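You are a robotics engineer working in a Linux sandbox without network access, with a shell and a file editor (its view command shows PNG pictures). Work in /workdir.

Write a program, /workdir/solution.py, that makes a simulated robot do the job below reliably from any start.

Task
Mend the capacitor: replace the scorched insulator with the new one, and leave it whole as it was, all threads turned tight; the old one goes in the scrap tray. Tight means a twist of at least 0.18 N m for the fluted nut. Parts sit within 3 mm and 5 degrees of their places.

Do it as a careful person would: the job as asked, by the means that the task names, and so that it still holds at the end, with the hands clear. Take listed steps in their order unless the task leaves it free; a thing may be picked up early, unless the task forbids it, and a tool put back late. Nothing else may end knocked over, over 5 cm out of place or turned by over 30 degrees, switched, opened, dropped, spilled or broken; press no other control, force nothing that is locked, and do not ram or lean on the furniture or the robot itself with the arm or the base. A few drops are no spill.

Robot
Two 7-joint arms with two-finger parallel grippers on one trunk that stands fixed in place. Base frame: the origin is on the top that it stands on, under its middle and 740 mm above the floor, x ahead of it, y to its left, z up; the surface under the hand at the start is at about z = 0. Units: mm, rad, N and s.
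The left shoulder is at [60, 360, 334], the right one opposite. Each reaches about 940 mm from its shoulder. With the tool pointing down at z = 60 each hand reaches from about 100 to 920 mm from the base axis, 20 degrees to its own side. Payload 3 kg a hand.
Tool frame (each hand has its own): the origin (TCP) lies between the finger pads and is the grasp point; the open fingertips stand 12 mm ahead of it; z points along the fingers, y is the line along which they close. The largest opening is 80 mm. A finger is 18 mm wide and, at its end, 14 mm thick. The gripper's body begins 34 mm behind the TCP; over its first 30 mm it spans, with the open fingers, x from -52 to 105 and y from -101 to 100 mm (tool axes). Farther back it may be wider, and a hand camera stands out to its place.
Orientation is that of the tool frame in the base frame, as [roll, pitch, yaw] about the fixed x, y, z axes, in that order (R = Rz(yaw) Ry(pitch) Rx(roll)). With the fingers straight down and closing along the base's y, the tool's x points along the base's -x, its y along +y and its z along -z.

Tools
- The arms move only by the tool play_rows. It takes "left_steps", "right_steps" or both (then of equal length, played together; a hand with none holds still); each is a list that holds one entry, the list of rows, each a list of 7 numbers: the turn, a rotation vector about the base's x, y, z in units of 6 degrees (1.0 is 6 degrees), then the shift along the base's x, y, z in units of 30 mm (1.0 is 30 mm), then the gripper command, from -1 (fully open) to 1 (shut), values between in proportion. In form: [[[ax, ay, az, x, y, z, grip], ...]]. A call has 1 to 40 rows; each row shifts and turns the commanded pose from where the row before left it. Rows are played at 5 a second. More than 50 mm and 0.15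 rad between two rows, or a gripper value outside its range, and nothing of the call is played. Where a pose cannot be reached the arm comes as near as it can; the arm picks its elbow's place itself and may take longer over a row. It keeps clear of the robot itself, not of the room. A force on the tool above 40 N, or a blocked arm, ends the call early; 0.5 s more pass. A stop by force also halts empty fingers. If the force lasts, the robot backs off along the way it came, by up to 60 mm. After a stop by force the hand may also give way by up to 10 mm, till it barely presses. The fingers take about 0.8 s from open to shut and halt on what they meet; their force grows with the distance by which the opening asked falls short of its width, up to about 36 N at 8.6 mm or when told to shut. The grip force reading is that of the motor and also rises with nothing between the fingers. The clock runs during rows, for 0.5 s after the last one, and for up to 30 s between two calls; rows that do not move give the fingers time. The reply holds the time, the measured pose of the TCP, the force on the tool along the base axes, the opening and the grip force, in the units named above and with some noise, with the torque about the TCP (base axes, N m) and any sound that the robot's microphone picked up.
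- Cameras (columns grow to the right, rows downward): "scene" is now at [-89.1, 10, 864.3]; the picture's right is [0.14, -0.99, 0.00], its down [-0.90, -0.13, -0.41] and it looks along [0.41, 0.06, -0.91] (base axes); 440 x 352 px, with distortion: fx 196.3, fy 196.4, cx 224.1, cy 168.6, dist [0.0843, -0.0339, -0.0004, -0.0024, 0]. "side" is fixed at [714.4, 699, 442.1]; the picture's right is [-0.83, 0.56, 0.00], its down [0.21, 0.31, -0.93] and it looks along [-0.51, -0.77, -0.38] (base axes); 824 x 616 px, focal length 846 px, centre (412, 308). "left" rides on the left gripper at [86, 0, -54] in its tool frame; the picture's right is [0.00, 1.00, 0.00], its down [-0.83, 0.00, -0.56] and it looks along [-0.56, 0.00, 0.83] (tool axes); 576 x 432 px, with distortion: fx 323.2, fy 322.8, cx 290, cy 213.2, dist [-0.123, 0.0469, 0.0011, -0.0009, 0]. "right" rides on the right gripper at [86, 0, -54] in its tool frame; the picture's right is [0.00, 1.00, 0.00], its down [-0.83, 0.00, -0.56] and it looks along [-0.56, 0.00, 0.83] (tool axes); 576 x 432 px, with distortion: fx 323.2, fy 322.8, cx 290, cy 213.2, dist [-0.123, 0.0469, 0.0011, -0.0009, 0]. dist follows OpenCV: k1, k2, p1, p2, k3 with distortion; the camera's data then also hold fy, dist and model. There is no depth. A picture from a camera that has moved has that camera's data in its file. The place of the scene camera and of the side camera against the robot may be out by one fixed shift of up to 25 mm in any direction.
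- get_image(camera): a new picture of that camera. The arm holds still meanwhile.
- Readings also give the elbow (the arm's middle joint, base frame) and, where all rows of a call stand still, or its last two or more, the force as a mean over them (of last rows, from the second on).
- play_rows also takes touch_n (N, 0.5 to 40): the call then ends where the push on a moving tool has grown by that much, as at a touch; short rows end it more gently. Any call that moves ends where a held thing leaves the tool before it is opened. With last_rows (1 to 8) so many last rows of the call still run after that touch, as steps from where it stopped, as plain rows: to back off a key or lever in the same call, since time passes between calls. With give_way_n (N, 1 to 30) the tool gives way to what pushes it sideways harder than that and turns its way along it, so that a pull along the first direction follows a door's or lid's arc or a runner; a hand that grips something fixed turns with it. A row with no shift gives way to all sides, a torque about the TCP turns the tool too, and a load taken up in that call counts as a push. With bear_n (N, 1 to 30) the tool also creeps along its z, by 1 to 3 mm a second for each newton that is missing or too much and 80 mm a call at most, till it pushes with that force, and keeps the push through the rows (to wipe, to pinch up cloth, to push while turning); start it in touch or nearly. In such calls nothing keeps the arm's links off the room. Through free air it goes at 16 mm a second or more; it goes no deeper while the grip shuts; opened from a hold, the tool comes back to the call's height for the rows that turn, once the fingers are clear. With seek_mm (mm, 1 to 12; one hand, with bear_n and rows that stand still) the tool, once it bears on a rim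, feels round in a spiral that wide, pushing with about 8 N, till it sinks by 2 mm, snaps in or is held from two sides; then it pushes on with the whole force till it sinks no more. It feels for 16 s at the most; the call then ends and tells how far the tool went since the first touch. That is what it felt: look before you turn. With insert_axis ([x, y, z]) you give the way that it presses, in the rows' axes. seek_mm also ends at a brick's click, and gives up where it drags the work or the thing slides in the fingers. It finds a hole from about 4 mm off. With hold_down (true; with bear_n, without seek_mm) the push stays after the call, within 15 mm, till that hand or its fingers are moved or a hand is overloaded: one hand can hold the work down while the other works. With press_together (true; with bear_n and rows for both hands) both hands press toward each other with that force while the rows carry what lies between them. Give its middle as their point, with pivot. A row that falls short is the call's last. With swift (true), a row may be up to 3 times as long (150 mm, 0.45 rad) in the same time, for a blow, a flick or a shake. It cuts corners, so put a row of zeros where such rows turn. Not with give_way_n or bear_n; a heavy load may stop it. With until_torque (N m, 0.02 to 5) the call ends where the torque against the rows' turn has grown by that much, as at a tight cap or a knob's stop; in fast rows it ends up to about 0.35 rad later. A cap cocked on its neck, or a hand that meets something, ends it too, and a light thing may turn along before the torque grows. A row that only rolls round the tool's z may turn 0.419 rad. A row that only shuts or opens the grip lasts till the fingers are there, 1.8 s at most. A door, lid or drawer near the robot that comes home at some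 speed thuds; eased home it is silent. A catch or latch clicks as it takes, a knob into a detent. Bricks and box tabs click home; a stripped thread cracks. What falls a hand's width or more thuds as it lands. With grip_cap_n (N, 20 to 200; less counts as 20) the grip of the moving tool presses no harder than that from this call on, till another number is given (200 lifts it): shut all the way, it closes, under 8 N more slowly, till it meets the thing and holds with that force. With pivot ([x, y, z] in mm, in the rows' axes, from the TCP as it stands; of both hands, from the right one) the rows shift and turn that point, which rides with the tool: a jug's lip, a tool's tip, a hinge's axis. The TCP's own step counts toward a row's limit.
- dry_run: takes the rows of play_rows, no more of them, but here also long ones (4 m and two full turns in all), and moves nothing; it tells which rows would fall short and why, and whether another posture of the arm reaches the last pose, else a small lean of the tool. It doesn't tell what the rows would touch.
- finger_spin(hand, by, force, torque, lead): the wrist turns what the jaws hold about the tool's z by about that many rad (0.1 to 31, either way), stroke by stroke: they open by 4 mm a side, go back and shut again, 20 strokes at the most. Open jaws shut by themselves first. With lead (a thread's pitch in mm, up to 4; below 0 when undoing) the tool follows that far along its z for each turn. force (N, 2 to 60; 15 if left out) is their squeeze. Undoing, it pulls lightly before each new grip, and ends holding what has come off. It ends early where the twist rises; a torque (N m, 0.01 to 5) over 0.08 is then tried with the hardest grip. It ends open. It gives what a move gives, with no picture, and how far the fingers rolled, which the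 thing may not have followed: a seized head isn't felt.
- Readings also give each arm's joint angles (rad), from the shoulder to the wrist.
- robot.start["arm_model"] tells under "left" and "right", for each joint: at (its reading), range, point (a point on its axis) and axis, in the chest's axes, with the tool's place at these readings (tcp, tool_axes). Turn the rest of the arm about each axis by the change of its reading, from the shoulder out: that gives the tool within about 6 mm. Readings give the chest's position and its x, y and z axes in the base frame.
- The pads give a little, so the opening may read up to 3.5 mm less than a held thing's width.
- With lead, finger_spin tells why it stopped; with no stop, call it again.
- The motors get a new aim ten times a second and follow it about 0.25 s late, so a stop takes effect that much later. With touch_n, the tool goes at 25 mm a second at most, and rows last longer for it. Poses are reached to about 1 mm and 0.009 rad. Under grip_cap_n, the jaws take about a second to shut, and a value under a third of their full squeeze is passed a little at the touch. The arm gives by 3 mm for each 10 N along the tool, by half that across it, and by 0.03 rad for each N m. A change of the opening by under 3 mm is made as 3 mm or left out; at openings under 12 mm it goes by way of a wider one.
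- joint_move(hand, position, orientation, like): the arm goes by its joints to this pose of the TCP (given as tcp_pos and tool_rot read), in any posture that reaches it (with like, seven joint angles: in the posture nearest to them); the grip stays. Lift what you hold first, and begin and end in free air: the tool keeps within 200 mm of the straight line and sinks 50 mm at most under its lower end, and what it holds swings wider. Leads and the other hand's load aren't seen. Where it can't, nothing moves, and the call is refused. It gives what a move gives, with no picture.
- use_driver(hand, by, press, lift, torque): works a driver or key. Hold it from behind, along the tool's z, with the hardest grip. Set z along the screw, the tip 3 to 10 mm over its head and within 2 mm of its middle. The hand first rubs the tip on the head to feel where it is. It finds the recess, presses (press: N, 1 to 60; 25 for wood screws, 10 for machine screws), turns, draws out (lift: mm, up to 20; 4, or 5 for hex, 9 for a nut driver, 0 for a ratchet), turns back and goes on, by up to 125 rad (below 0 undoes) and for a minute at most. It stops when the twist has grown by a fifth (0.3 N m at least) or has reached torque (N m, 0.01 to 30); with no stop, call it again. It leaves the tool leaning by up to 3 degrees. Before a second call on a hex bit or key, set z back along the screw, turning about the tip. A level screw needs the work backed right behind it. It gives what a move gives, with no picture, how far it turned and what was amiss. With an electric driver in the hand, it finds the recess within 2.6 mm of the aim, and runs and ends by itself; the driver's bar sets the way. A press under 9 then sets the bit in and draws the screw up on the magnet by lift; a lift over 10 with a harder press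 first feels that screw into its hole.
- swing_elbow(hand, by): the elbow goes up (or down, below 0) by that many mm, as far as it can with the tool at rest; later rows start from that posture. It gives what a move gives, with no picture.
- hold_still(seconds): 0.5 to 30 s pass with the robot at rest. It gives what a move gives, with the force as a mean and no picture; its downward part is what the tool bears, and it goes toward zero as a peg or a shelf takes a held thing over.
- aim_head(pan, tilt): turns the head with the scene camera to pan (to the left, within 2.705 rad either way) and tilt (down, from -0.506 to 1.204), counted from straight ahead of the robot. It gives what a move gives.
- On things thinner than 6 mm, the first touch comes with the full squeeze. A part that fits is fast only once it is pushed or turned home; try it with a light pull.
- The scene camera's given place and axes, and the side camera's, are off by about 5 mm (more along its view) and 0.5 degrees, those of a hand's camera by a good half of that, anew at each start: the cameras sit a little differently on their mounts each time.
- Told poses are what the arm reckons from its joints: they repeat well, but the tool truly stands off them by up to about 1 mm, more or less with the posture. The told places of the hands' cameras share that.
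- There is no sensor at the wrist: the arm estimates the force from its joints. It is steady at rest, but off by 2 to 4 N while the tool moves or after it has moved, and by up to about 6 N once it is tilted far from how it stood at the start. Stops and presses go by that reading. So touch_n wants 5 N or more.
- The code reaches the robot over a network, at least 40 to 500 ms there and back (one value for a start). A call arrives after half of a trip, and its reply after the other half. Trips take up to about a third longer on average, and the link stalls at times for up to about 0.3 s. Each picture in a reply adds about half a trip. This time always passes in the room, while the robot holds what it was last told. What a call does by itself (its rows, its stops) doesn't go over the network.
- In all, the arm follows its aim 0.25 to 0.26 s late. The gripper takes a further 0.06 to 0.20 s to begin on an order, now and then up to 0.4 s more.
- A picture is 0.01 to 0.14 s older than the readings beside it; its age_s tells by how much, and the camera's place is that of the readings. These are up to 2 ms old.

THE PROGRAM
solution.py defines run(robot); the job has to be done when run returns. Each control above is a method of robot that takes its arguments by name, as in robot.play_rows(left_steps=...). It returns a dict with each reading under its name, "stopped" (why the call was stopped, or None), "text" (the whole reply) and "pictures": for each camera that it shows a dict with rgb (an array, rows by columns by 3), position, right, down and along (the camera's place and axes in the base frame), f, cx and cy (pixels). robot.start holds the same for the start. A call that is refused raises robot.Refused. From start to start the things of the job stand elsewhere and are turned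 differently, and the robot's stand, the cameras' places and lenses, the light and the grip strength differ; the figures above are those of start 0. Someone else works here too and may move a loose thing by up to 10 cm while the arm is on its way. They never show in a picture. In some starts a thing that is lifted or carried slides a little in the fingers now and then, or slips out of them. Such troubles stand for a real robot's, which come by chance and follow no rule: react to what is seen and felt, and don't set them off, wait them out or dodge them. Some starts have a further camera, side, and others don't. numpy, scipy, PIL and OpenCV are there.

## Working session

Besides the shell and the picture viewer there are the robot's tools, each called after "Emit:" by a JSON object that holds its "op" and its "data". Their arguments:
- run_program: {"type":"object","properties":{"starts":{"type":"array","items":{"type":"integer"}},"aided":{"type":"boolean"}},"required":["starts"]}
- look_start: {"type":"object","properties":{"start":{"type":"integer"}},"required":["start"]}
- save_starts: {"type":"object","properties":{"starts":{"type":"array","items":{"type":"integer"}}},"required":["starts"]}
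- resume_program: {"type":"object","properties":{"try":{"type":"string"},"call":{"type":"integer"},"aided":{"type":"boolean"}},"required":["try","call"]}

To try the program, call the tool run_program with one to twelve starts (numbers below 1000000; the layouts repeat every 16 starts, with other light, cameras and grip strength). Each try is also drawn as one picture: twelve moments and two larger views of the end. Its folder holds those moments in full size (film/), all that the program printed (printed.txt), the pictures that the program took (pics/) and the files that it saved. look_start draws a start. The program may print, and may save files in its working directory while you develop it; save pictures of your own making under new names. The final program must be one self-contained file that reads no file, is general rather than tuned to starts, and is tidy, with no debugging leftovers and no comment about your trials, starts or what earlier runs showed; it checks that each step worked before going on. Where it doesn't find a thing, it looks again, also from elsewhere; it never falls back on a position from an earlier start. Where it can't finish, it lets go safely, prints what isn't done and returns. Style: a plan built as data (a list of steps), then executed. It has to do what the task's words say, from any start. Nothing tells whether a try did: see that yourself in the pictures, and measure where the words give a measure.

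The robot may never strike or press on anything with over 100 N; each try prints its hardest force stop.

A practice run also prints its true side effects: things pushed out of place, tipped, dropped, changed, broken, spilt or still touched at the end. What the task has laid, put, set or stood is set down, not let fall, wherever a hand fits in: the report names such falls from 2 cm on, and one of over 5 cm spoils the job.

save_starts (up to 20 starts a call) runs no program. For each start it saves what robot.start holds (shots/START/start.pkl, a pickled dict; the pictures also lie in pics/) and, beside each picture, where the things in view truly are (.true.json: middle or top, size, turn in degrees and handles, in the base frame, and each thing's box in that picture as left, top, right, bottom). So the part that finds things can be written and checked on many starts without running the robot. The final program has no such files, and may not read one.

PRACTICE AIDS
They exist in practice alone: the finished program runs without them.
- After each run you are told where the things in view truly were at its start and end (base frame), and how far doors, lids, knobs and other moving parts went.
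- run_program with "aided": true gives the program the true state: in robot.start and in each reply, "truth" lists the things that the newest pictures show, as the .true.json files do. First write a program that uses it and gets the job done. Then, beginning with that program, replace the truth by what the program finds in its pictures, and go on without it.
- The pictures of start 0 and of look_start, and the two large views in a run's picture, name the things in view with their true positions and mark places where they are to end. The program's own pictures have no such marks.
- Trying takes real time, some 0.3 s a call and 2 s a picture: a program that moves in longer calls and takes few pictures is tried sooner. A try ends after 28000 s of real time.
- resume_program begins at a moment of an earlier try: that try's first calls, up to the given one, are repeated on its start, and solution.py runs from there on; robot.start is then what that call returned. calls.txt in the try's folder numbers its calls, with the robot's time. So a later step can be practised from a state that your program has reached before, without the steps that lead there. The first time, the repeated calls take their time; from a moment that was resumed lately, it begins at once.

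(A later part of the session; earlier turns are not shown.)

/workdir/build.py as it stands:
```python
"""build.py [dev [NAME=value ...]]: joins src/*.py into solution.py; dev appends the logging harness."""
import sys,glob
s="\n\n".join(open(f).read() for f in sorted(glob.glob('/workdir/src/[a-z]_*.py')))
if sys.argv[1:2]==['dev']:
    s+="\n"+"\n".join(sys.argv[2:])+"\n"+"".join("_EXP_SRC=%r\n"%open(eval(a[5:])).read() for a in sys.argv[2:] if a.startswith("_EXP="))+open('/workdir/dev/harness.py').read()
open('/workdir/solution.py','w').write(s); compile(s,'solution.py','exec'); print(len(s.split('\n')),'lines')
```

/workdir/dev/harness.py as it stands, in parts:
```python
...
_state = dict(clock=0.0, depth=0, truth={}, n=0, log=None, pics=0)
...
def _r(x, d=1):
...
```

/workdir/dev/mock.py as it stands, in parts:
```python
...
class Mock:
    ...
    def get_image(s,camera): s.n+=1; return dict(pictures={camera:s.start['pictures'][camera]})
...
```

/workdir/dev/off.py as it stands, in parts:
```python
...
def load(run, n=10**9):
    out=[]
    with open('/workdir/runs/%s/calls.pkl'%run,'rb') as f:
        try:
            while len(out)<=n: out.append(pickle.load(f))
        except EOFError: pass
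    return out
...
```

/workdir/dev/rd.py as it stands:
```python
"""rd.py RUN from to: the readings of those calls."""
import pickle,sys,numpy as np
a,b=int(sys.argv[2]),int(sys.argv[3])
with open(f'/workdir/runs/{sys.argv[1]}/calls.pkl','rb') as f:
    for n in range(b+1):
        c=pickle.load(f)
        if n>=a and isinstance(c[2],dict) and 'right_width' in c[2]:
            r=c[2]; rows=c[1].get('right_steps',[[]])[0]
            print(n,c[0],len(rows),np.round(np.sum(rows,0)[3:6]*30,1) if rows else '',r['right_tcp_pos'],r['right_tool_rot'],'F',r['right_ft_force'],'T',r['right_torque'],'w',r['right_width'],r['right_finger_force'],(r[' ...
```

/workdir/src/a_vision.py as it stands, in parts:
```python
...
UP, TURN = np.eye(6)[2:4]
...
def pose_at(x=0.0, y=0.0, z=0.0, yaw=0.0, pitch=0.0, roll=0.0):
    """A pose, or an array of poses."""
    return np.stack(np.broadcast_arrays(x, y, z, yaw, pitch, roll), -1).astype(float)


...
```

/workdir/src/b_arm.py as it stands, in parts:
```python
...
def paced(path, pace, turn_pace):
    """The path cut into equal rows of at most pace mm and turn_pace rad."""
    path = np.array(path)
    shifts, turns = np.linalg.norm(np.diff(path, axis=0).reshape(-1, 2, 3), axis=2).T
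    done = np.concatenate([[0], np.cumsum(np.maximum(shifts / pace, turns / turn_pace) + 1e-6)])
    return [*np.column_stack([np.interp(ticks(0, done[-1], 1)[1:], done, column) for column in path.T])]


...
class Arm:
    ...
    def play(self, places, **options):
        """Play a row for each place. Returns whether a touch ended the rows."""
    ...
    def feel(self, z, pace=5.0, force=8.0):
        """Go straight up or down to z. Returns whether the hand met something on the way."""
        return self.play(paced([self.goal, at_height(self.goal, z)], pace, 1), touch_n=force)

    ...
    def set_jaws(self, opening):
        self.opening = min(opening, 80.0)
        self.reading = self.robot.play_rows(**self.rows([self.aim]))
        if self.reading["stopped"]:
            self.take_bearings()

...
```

View /workdir/pics/layouts.png

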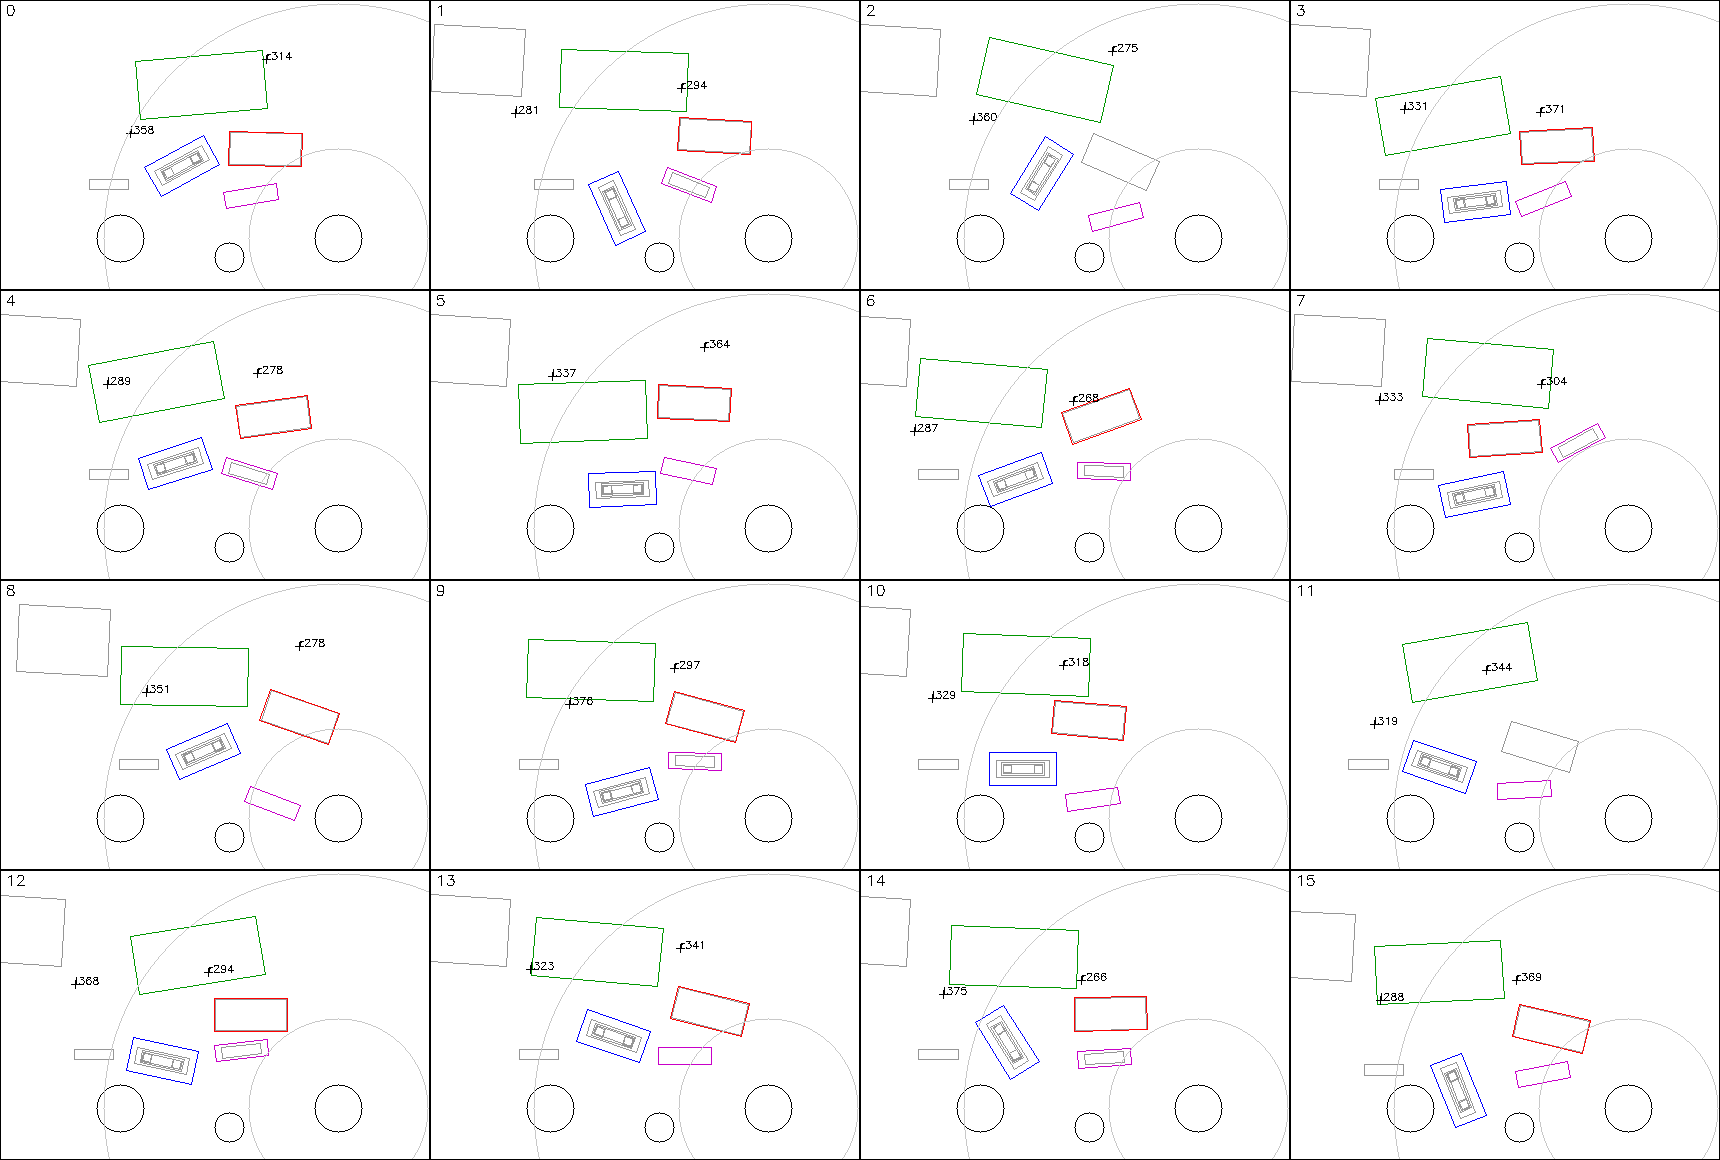

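```bash
cd /workdir; ls runs | tail -30; grep -n "shift_capacitor" runs/02[34]_*/log.txt | cut -c1-150; cat dev/t13.py
```

```text
019_start10
019_start11
019_start12
019_start13
019_start15
019_start2
019_start3
019_start5
019_start6
019_start7
019_start8
020_start0
021_start0
022_start6
022_start8
023_start6
023_start8
024_start0
024_start10
024_start11
024_start12
024_start13
024_start14
024_start15
024_start2
024_start3
024_start4
024_start5
024_start7
025_start4
runs/023_start6/log.txt:68:  62   63.0 shift_capacitor([271.4 209.9 -0.2 -1.221])
runs/023_start6/log.txt:69:  62   63.0  approach(capacitor,<function Job.shift_capacitor.<locals>.grasps_for_both_ends at 0x7f5b23703c40>)
runs/023_start6/log.txt:583: 631  931.5 shift_capacitor([223.4 245.9 -0.2 -1.221])
runs/023_start6/log.txt:584: 631  931.5  approach(capacitor,<function Job.shift_capacitor.<locals>.grasps_for_both_ends at 0x7f5b0ece9da0>)
runs/024_start14/log.txt:66:  60   74.4 shift_capacitor([291.5 274.3 1.4 -2.590])
runs/024_start14/log.txt:67:  60   74.4  approach(capacitor,<function Job.shift_capacitor.<locals>.grasps_for_both_ends at 0x7fc12a13bb00>)
runs/024_start14/log.txt:601: 649 1025.9 shift_capacitor([279.5 274.3 1.4 -2.590])
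runs/024_start14/log.txt:602: 649 1025.9  approach(capacitor,<function Job.shift_capacitor.<locals>.grasps_for_both_ends at 0x7fc12a13bb00>)
runs/024_start3/log.txt:61:  55   70.4 shift_capacitor([216.5 147.1 -1.5 -1.447])
runs/024_start3/log.txt:62:  55   70.4  approach(capacitor,<function Job.shift_capacitor.<locals>.grasps_for_both_ends at 0x7f3823d3fe20>)
runs/024_start3/log.txt:624: 675 1059.9 shift_capacitor([180.5 147.1 -1.5 -1.447])
runs/024_start3/log.txt:625: 675 1059.9  approach(capacitor,<function Job.shift_capacitor.<locals>.grasps_for_both_ends at 0x7f3823d3f560>)
runs/024_start7/log.txt:61:  55   71.1 shift_capacitor([197.7 125.9 -1.5 -1.373])
runs/024_start7/log.txt:62:  55   71.1  approach(capacitor,<function Job.shift_capacitor.<locals>.grasps_for_both_ends at 0x7f6c8e8c3ec0>)
runs/024_start7/log.txt:609: 665 1036.7 shift_capacitor([173.7 149.9 -1.5 -1.373])
runs/024_start7/log.txt:610: 665 1036.7  approach(capacitor,<function Job.shift_capacitor.<locals>.grasps_for_both_ends at 0x7f6c8e874720>)
runs/024_start7/log.txt:638: 693 1068.2 shift_capacitor([173.7 149.9 -1.5 -1.373])
runs/024_start7/log.txt:639: 693 1068.2  approach(capacitor,<function Job.shift_capacitor.<locals>.grasps_for_both_ends at 0x7f6c8e874720>)
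"""Offline planning on all layouts."""
exec(open('/workdir/dev/t10.py').read().split("if __name__")[0])
TR={2:(310,-110,-2.0),11:(300,-65,-1.9)}
def bench(s):
    f=f'/workdir/dev/bench{s}.pkl'
    if os.path.exists(f):
        d=pickle.load(open(f,'rb')); job=Job(Fake(d['start'])); job.bare=d['bare']
        for n,p in d['poses'].items(): job.things[n].pose=p
    else:
        job=Job(Fake(pickle.load(open(f'/workdir/shots/{s}/start.pkl','rb')))); T=true_poses(s)
        for n,p in T.items(): job.things[n].pose=pose_at(*p)
        if job.tray.pose is None: job.tray.pose=pose_at(*TR[s][:2],0,TR[s][2])
        job.bare=(CELLS[...,0]>30)&(CELLS[...,0]<680)&(np.abs(CELLS[...,1])<420)&(distance(CELLS,np.array([60,360]))>110)&(distance(CELLS,np.array([60,-360]))>110)&(distance(CELLS,np.zeros(2))>70)&~((np.abs(CELLS-[240,400])<[25,70]).all(-1))&np.isinf(job.heights(8))
    job.arm.doubt=1.0
    return job
def f(p): return 'None' if p is None else '[%.0f %.0f %.2f%s]'%(p[0],p[1],p[3],' lean %.2f'%p[4] if abs(p[4])>.01 else '')
def one(s):
    job=bench(s); t0=time.time(); o=['%2d'%s]
    try:
        o.append('room %.1f'%job.elbow_room(job.capacitor.pose))
        site=job.work_site(); o.append('shift %s -> %.1f (%.0fs)'%(np.round((site-job.capacitor.pose)[:2]),job.elbow_room(site),time.time()-t0))
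        if distance(site,job.capacitor.pose)>1:
            def fake_approach(thing,grasps):
                p,c=grasps(thing); o.append('capgrasp %.0f'%c.min()); raise StopIteration
            job.approach=fake_approach
            try: job.shift_capacitor(site)
            except StopIteration: pass
        job.capacitor.pose=site; job.work_site=lambda: site; job.make_room(job.capacitor)
        names=("terminal plate", "clamp bridge", "new insulator", "first nut", "second nut")
        job.survey=lambda: None
        t0=time.time(); job.keep_room_for(*[job.things[n] for n in names]); o.append('(%.0fs)'%(time.time()-t0))
        p,c=job.grasps(job.things['new insulator']); o.append('ins %.0f %s'%(c.min(),f(p[c.argmin()])))
        o.append('mounted '+' '.join('%.0f'%job.grasps(t)[1].min() for t in job.mounted()))
        o.append('\n     berths '+' '.join('%s %.0f'%(f(job.things[n].berth),job.berths(job.things[n])[1].min(initial=1e9)) for n in names))
        th=job.things['scorched insulator']; th.mounted=False; job.arm.load=th; job.arm.hold=pose_at(0,0,-6.7)
        ways, slides = wound_ways(at_height(job.tray.pose, TRAY_FLOOR), math.pi), ticks(-22, 22, 4)
        places = job.arm.places_for(compose(ways[:, None], pose_at(slides)).reshape(-1, 6))
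        costs = np.tile(np.abs(slides), len(ways)) + job.awkwardness(places, job.arm.underside(), [job.tray])
        o.append('tray %.0f'%costs.min())
    except Setback as e: o.append('SETBACK %s'%e)
    return ' '.join(o)
if __name__=='__main__':
    from multiprocessing import Pool
    with Pool(2) as P:
        for o in P.imap(one,[int(a) for a in sys.argv[1:]] or range(16)): print(o,flush=True)
```

```bash
cd /workdir; for a in "024_start7 66 78" "024_start7 676 690" "024_start3 66 78"; do echo $a; python3 dev/rd.py $a | cut -c1-190; done; python3 - <<'E'
import pickle
with open('/workdir/runs/024_start7/calls.pkl','rb') as f:
    for n in range(690):
        c=pickle.load(f)
        if n in (70,71,72,73,680,681,682,683) and c[0]=='play_rows': print(n,[l for l in c[2]['text'].split('\n') if not l.startswith(('left','right','chest','head'))], {k:v for k,v in c[1].items() if 'steps' not in k})
E
```

```text
024_start7 66 78
66 play_rows 4 [ 0.  0. -6.] [171.8, 149.5, 85.3] [-3.14, 0.0, 2.728] F [0.6, 0.2, -0.5] T [-0.07, 0.07, -0.06] w 30.4 0.2  q6 0.47
67 play_rows 1 [0. 0. 0.] [171.8, 149.2, 85.2] [-3.139, 0.0, 2.728] F [0.2, -1.7, 1.5] T [-0.14, 0.08, -0.11] w 13.4 38.4  q6 0.47
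68 play_rows 15 [ 25.2 -23.   10. ] [195.0, 126.5, 89.1] [-3.136, -0.001, 2.732] F [-4.6, 5.0, -17.5] T [-0.17, 0.29, -0.06] w 13.4 38.6  q6 0.46
69 play_rows 7 [  0.   0. -10.] [195.0, 126.6, 89.1] [-3.138, -0.001, 2.732] F [-6.8, -5.1, 7.1] T [-0.27, 0.37, 0.01] w 13.4 38.4  q6 0.46
70 play_rows 1 [0. 0. 0.] [195.1, 126.6, 89.1] [-3.14, -0.002, 2.733] F [0.9, 0.1, -1.5] T [-0.23, 0.23, -0.02] w 28.4 0.1  q6 0.45
71 play_rows 1 [0.  0.  3.2] [197.5, 126.3, 88.7] [-3.138, -0.002, 2.725] F [0.7, 0.1, -1.7] T [-0.31, 0.2, -0.09] w 28.4 0.1  q6 0.45
72 play_rows 4 [ 0.  0. 34.] [197.2, 126.5, 122.9] [-3.14, -0.002, 2.725] F [0.4, -0.3, -2.1] T [-0.06, 0.04, -0.1] w 28.4 0.1  q6 0.53
75 play_rows 1 [0. 0. 0.] [197.2, 126.5, 122.8] [-3.14, -0.002, 2.725] F [0.5, -0.3, -2.1] T [-0.07, 0.05, -0.11] w 38.5 0.0  q6 0.53
77 play_rows 5 [  8.6 -48.3  56.2] [206.4, 78.3, 178.6] [3.14, -0.002, 2.733] F [-0.3, 1.1, -1.7] T [-0.21, 0.15, -0.06] w 38.5 0.0  q6 0.62
024_start7 676 690
676 play_rows 1 [0.7 0.6 0. ] [194.8, 124.7, 125.2] [3.14, -0.003, 0.88] F [0.3, 0.3, -1.4] T [-0.15, 0.09, -0.01] w 30.4 0.1  q6 0.52
677 play_rows 7 [  0.   0. -34.] [194.8, 124.8, 90.4] [3.14, -0.003, 0.88] F [-0.1, -0.3, -1.4] T [-0.01, -0.05, 0.06] w 30.4 0.0  q6 0.44
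678 play_rows 4 [ 0.  0. -6.] [195.2, 125.0, 83.8] [3.14, -0.003, 0.88] F [0.1, -0.4, -1.9] T [0.04, -0.06, 0.01] w 30.4 0.0  q6 0.43
679 play_rows 1 [0. 0. 0.] [195.1, 125.2, 84.0] [3.14, -0.003, 0.88] F [-0.7, 0.5, -2.0] T [0.02, -0.02, 0.06] w 13.4 38.2  q6 0.43
680 play_rows 15 [-21.8  24.9  10. ] [174.9, 149.8, 98.5] [3.139, -0.003, 0.876] F [3.2, -2.0, -20.1] T [0.01, -0.3, -0.25] w 13.0 37.9  q6 0.49
681 play_rows 7 [  0.   0. -10.] [174.9, 150.0, 98.5] [3.138, -0.005, 0.876] F [0.7, -15.8, 4.3] T [-0.11, -0.21, -0.28] w 13.0 38.2  q6 0.49
682 play_rows 1 [0. 0. 0.] [175.1, 150.8, 102.9] [-3.142, -0.01, 0.88] F [0.9, 0.2, -2.0] T [0.0, 0.1, -0.09] w 27.9 0.1 stopped in row 1 (right hand): the force on the to q6 0.49
683 play_rows 4 [ 0.   0.  29.9] [174.7, 150.6, 132.5] [-3.142, -0.01, 0.878] F [0.0, 0.7, -4.2] T [-0.02, 0.19, -0.26] w 27.5 0.0  q6 0.56
024_start3 66 78
66 play_rows 7 [  0.   0. -34.] [180.5, 145.4, 90.2] [-3.138, 0.0, 2.693] F [-0.2, -0.7, 0.8] T [0.12, 0.1, 0.1] w 30.4 0.0  q6 0.48
67 play_rows 4 [ 0.  0. -6.] [180.7, 145.6, 84.9] [-3.138, 0.0, 2.693] F [0.0, -0.6, -0.3] T [0.14, 0.05, -0.01] w 30.4 0.1  q6 0.47
68 play_rows 1 [0. 0. 0.] [180.9, 146.1, 85.0] [-3.14, -0.002, 2.693] F [0.8, 3.9, -0.5] T [0.28, 0.01, -0.04] w 13.4 35.8  q6 0.47
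69 play_rows 16 [35.6  1.1 10. ] [212.2, 143.9, 86.9] [-3.13, -0.002, 2.7] F [-7.4, -0.5, -16.3] T [-0.04, -0.02, 0.0] w 13.4 36.7  q6 0.50
70 play_rows 7 [  0.   0. -10.] [211.3, 144.1, 86.4] [-3.133, 0.002, 2.7] F [-12.1, -12.1, 5.6] T [0.03, -0.02, 0.05] w 13.4 35.8  q6 0.49
71 play_rows 1 [0. 0. 0.] [211.0, 144.0, 86.4] [-3.135, 0.003, 2.7] F [-0.5, -0.2, -0.9] T [-0.07, -0.01, 0.04] w 28.5 0.1  q6 0.49
72 play_rows 5 [ 0.   0.  22.8] [216.9, 146.6, 107.8] [-3.142, -0.004, 2.691] F [-1.0, -0.6, -1.5] T [0.17, -0.18, -0.08] w 28.5 0.1  q6 0.53
73 play_rows 3 [ 0.8 -0.  13. ] [217.3, 146.9, 120.6] [-3.142, -0.004, 2.691] F [-0.1, 1.3, -1.0] T [-0.2, 0.11, -0.12] w 28.5 0.2  q6 0.56
76 play_rows 1 [0. 0. 0.] [217.3, 146.9, 120.5] [-3.142, -0.004, 2.691] F [-0.1, 1.3, -1.0] T [-0.2, 0.11, -0.13] w 38.4 0.0  q6 0.56
78 play_rows 5 [  2.5 -52.5  58.4] [220.1, 94.4, 179.5] [-3.141, 0.003, 2.673] F [-0.8, 0.0, -0.5] T [0.14, -0.01, -0.06] w 38.4 0.0  q6 0.64
70 ['clock: 100.2'] {}
71 ['clock: 101.1'] {'touch_n': 12}
72 ['clock: 102.5'] {}
680 ['clock: 1058.9'] {}
681 ['clock: 1060.9'] {}
682 ['clock: 1062.6', 'stops so far: 1, the hardest at 40 N', 'stopped in row 1 (right hand): the force on the tool passed its limit at 40 N (the readings are from after the stop); the commanded pose is now the measured one'] {}
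683 ['clock: 1064.1', 'stops so far: 1, the hardest at 40 N'] {}
```

```bash
cd /workdir; cat dev/e2*.py 2>/dev/null | head -40; ls dev/e*.py; sed -n 60,72p runs/024_start7/calls.txt | cut -c1-150
cat > dev/e30.py <<'E'
arm=job.arm; cap=job.capacitor
def st(tag):
    job.robot.get_image(camera='right')
    t=[q for q in _state['truth'] if q['name']=='capacitor chassis']
    print(tag,'goal',_r(arm.goal),'place',_r(arm.place),'F',arm.reading['right_ft_force'],'w',arm.width,[(q['centre'],q.get('yaw'),q.get('tilt')) for q in t])
st('start')
start=arm.goal.copy()
for dz in (3,6,9,12,16):
    arm.play(paced([arm.goal,start+dz*UP],2,1)); st('up %d'%dz)
goal=start+pose_at(24,-24)
arm.play(paced([arm.goal,goal+16*UP],4,1)); st('moved')
arm.play([arm.goal]*3); st('rest')
print(arm.feel(start[2]-3,pace=1.5,force=12)); st('touch')
print(arm.reading['text'][-400:])
arm.play([arm.goal]*3); st('rest')
arm.play([arm.place]); st('relax')
arm.set_jaws(28); st('open')
E
python3 build.py dev "_REPLAY=('/workdir/runs/024_start7',67)" "_EXP='/workdir/dev/e30.py'"
```

```text
arm=job.arm; robot=job.robot
base=np.array([302.6,157.0,106.5,2.069])
def txt(r): return [l for l in r["text"].split("\n") if not l.startswith(("left_", "right_", "chest", "head", "clock","right joints","stops so"))]
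for off,bear,seek in (((1.5,-1.5),8,4),((-2,-2),8,5),((0,3),6,5),((-3,1),12,5),((0,0),8,4)):
    arm.settle(base+[*off,0,0])
    met=arm.feel(98,pace=1.5,force=6.5); p0=arm.place; t0=arm.reading['clock']
    if met:
        r=arm.reading=robot.play_rows(**arm.rows([arm.aim]*3),bear_n=bear,seek_mm=seek)
        print(off,bear,seek,'from',np.round(p0,1),'to',np.round(arm.place,2),'dt %.1f'%(r['clock']-t0),r['stopped'],txt(r),r['right_ft_force'])
        arm.take_bearings()
    else: print(off,'went in',np.round(p0,1))
    arm.feel(108,pace=3,force=14)
    job.check_hold(arm.look()); print('   hold',np.round(arm.hold,3))
arm=job.arm; robot=job.robot; nut=job.things['first nut']
def rd(tag):
    r=arm.reading; print(tag,'yaw %.3f'%arm.place[3],'Tz',r['right_torque'][2],'F',r['right_ft_force'],'w',r['right_width'],r['right_finger_force'])
arm.trim=np.zeros(4); arm.settle(np.array([326.0,114.2,83.5,1.5]))
arm.play([arm.goal]*3); rd('open')
arm.shut_on(nut); arm.play([arm.goal]*3); rd('shut')
for k in range(3):
    arm.play([arm.goal+[0,0,0,0.1]]*3); rd('undo')
arm.roll(2.3); arm.play([arm.goal]*3); rd('undone')
for k in range(10):
    arm.play([arm.goal+[0,0,0,-0.12]]*(1 if k%2 else 3)); rd('do %d'%(1 if k%2 else 3))
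arm.reading=robot.hold_still(seconds=2); rd('held 2 s')
arm.set_jaws(36); arm.play([arm.goal]*3); rd('open')
job.recognise(job.capacitor,[arm.look()]); print(job.capacitor.pose)
arm.shut_on(nut); arm.play([arm.goal]*3); rd('shut')
for k in range(3):
    arm.play([arm.goal+[0,0,0,-0.06]]*3); rd('do')
arm.set_jaws(36); arm.play([arm.goal]*3); rd('open')
job.recognise(job.capacitor,[arm.look()]); print(job.capacitor.pose)
dev/e20.py
dev/e21.py
dev/e30.py
dev/e31.py
dev/e40.py
dev/ed.py
dev/exp10.py
dev/exp11.py
dev/exp12.py
dev/exp13.py
dev/exp14.py
60 82.4 s get_image
61 83.9 s play_rows
62 87.0 s play_rows
63 87.1 s get_image
64 88.2 s play_rows
65 90.2 s play_rows
66 91.7 s play_rows
67 92.7 s play_rows
68 96.3 s play_rows
69 98.4 s play_rows
70 100.2 s play_rows
71 101.1 s play_rows
72 102.5 s play_rows
1910 lines
```

Emit:
{"op": "resume_program", "data": {"try": "024_start7", "call": 67, "aided": true}}

```text
start 7: the program ran to its end; ended at 127 s after 23 calls; force stops 0; side effects: none; picture: runs/026_start7/film.png
truly, at the start (base frame, mm): capacitor chassis middle [173.0, 149.0, 46.0], turned -78.0 degrees; stand-off middle [162.0, 198.0, 28.0], turned -78.0 degrees; stand-off middle [183.0, 100.0, 28.0], turned -78.0 degrees; lower plate middle [173.0, 149.0, 45.0], turned -78.0 degrees; new insulator middle [344.0, -193.0, 25.0], turned -62.0 degrees; terminal plate middle [173.0, 149.0, 72.0], turned -78.0 degrees; clamp bridge middle [173.0, 149.0, 64.0], turned -78.0 degrees; fluted nut middle [162.0, 198.0, 76.0], turned -78.0 degrees; fluted nut middle [183.0, 100.0, 76.0], turned -78.0 degrees; scorched insulator middle [173.0, 149.0, 50.0], turned -78.0 degrees; scrap top [359.0, 50.0, 4.0], turned -86.0 degrees;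 leaflet middle [574.0, 105.0, 133.0], turned -95.0 degrees; spares carton middle [650.0, 600.0, 85.0], turned -93.0 degrees; scrap tray middle [359.0, 50.0, 18.0], turned -86.0 degrees; insulator rest middle [344.0, -193.0, 11.0], turned -62.0 degrees; plate rest middle [240.0, 350.0, 11.0], turned -90.0 degrees
truly, at the end (base frame, mm): capacitor chassis middle [194.0, 127.0, 46.0], turned -78.0 degrees; stand-off middle [184.0, 176.0, 28.0], turned -78.0 degrees; stand-off middle [204.0, 78.0, 28.0], turned -78.0 degrees; lower plate middle [194.0, 127.0, 45.0], turned -78.0 degrees; new insulator middle [344.0, -193.0, 25.0], turned -62.0 degrees; terminal plate middle [194.0, 127.0, 72.0], turned -78.0 degrees; clamp bridge middle [194.0, 127.0, 64.0], turned -78.0 degrees; fluted nut middle [184.0, 176.0, 76.0], turned -78.0 degrees; fluted nut middle [204.0, 78.0, 76.0], turned -78.0 degrees; scorched insulator middle [194.0, 127.0, 50.0], turned -78.0 degrees; scrap top [359.0, 50.0, 4.0], turned -86.0 degrees; scrap tray middle [359.0, 50.0, 18.0], turned -86.0 degrees; plate rest middle [240.0, 350.0, 11.0], turned -90.0 degrees; insulator rest middle [344.0, -193.0, 11.0], turned -62.0 degrees; leaflet middle [574.0, 105.0, 133.0], turned -95.0 degrees
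start goal [172.2 149.3 85.0 -0.418] place [171.8 149.2 85.2 -0.414 -0.000 -0.003] F [0.2, -1.7, 1.5] w 13.4 [([173.0, 149.0, 46.0], -78.0, 0)]
up 3 goal [172.2 149.3 88.0 -0.418] place [171.8 149.5 85.3 -0.414 -0.000 -0.002] F [1.1, 2.2, -7.5] w 13.4 [([173.0, 149.0, 46.0], -78.0, 0)]
up 6 goal [172.2 149.3 91.0 -0.418] place [171.8 149.5 85.3 -0.414 -0.000 -0.004] F [1.9, 6.0, -16.5] w 13.4 [([173.0, 149.0, 46.0], -78.0, 0)]
up 9 goal [172.2 149.3 94.0 -0.418] place [171.6 148.1 85.3 -0.414 -0.000 -0.007] F [0.8, 3.8, -21.6] w 13.4 [([172.0, 148.0, 46.0], -78.0, 0)]
up 12 goal [172.2 149.3 97.0 -0.418] place [171.2 147.3 89.8 -0.413 -0.000 -0.006] F [0.6, -2.9, -21.2] w 13.6 [([172.0, 147.0, 46.0], -79.0, 0)]
up 16 goal [172.2 149.3 101.0 -0.418] place [171.2 147.3 93.8 -0.414 -0.000 -0.007] F [-0.4, -3.6, -20.7] w 13.4 [([172.0, 147.0, 46.0], -79.0, 0)]
moved goal [196.2 125.3 101.0 -0.418] place [194.0 127.1 97.5 -0.412 0.003 -0.001] F [-4.2, 4.1, -15.4] w 13.0 [([194.0, 127.0, 46.0], -78.0, 0)]
rest goal [196.2 125.3 101.0 -0.418] place [194.0 127.1 97.5 -0.412 0.003 0.002] F [-4.3, 4.1, -15.3] w 13.0 [([194.0, 127.0, 46.0], -78.0, 0)]
True
touch goal [196.2 125.3 97.5 -0.418] place [194.0 127.2 97.5 -0.411 0.005 0.002] F [-5.4, -2.5, -4.4] w 13.0 [([194.0, 127.0, 46.0], -78.0, 0)]
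, 0.272, 2.377, -0.173, 0.468, 1.834]
right_elbow: [133.0, -201.9, 610.2]
right joints allow a turn about the tool's z of: [0.873, -6.109]
chest position: [-0.0, -0.0, 334.1]
chest axes: [[1.0, 0.0, 0.0], [0.0, 1.0, 0.0], [0.0, 0.0, 1.0]]
stopped in row 7 (right hand): the force on the tool changed by as much as was asked; the commanded pose now lies on the row's line, as far along as the tool got
rest goal [196.2 125.3 97.5 -0.418] place [194.0 127.2 97.5 -0.414 -0.000 0.002] F [-8.1, -1.4, -4.6] w 13.0 [([194.0, 127.0, 46.0], -78.0, 0)]
relax goal [194.0 127.2 97.5 -0.414 -0.000 0.002] place [194.0 127.2 97.5 -0.414 -0.000 0.004] F [-2.4, -5.8, -3.6] w 13.0 [([194.0, 127.0, 46.0], -78.0, 0)]
open goal [194.0 127.2 97.5 -0.414 -0.000 0.002] place [194.1 127.5 97.9 -0.414 -0.000 0.004] F [-0.4, -0.6, -0.1] w 27.9 [([194.0, 127.0, 46.0], -78.0, 0)]
calls 90 clock 126 real 158
```

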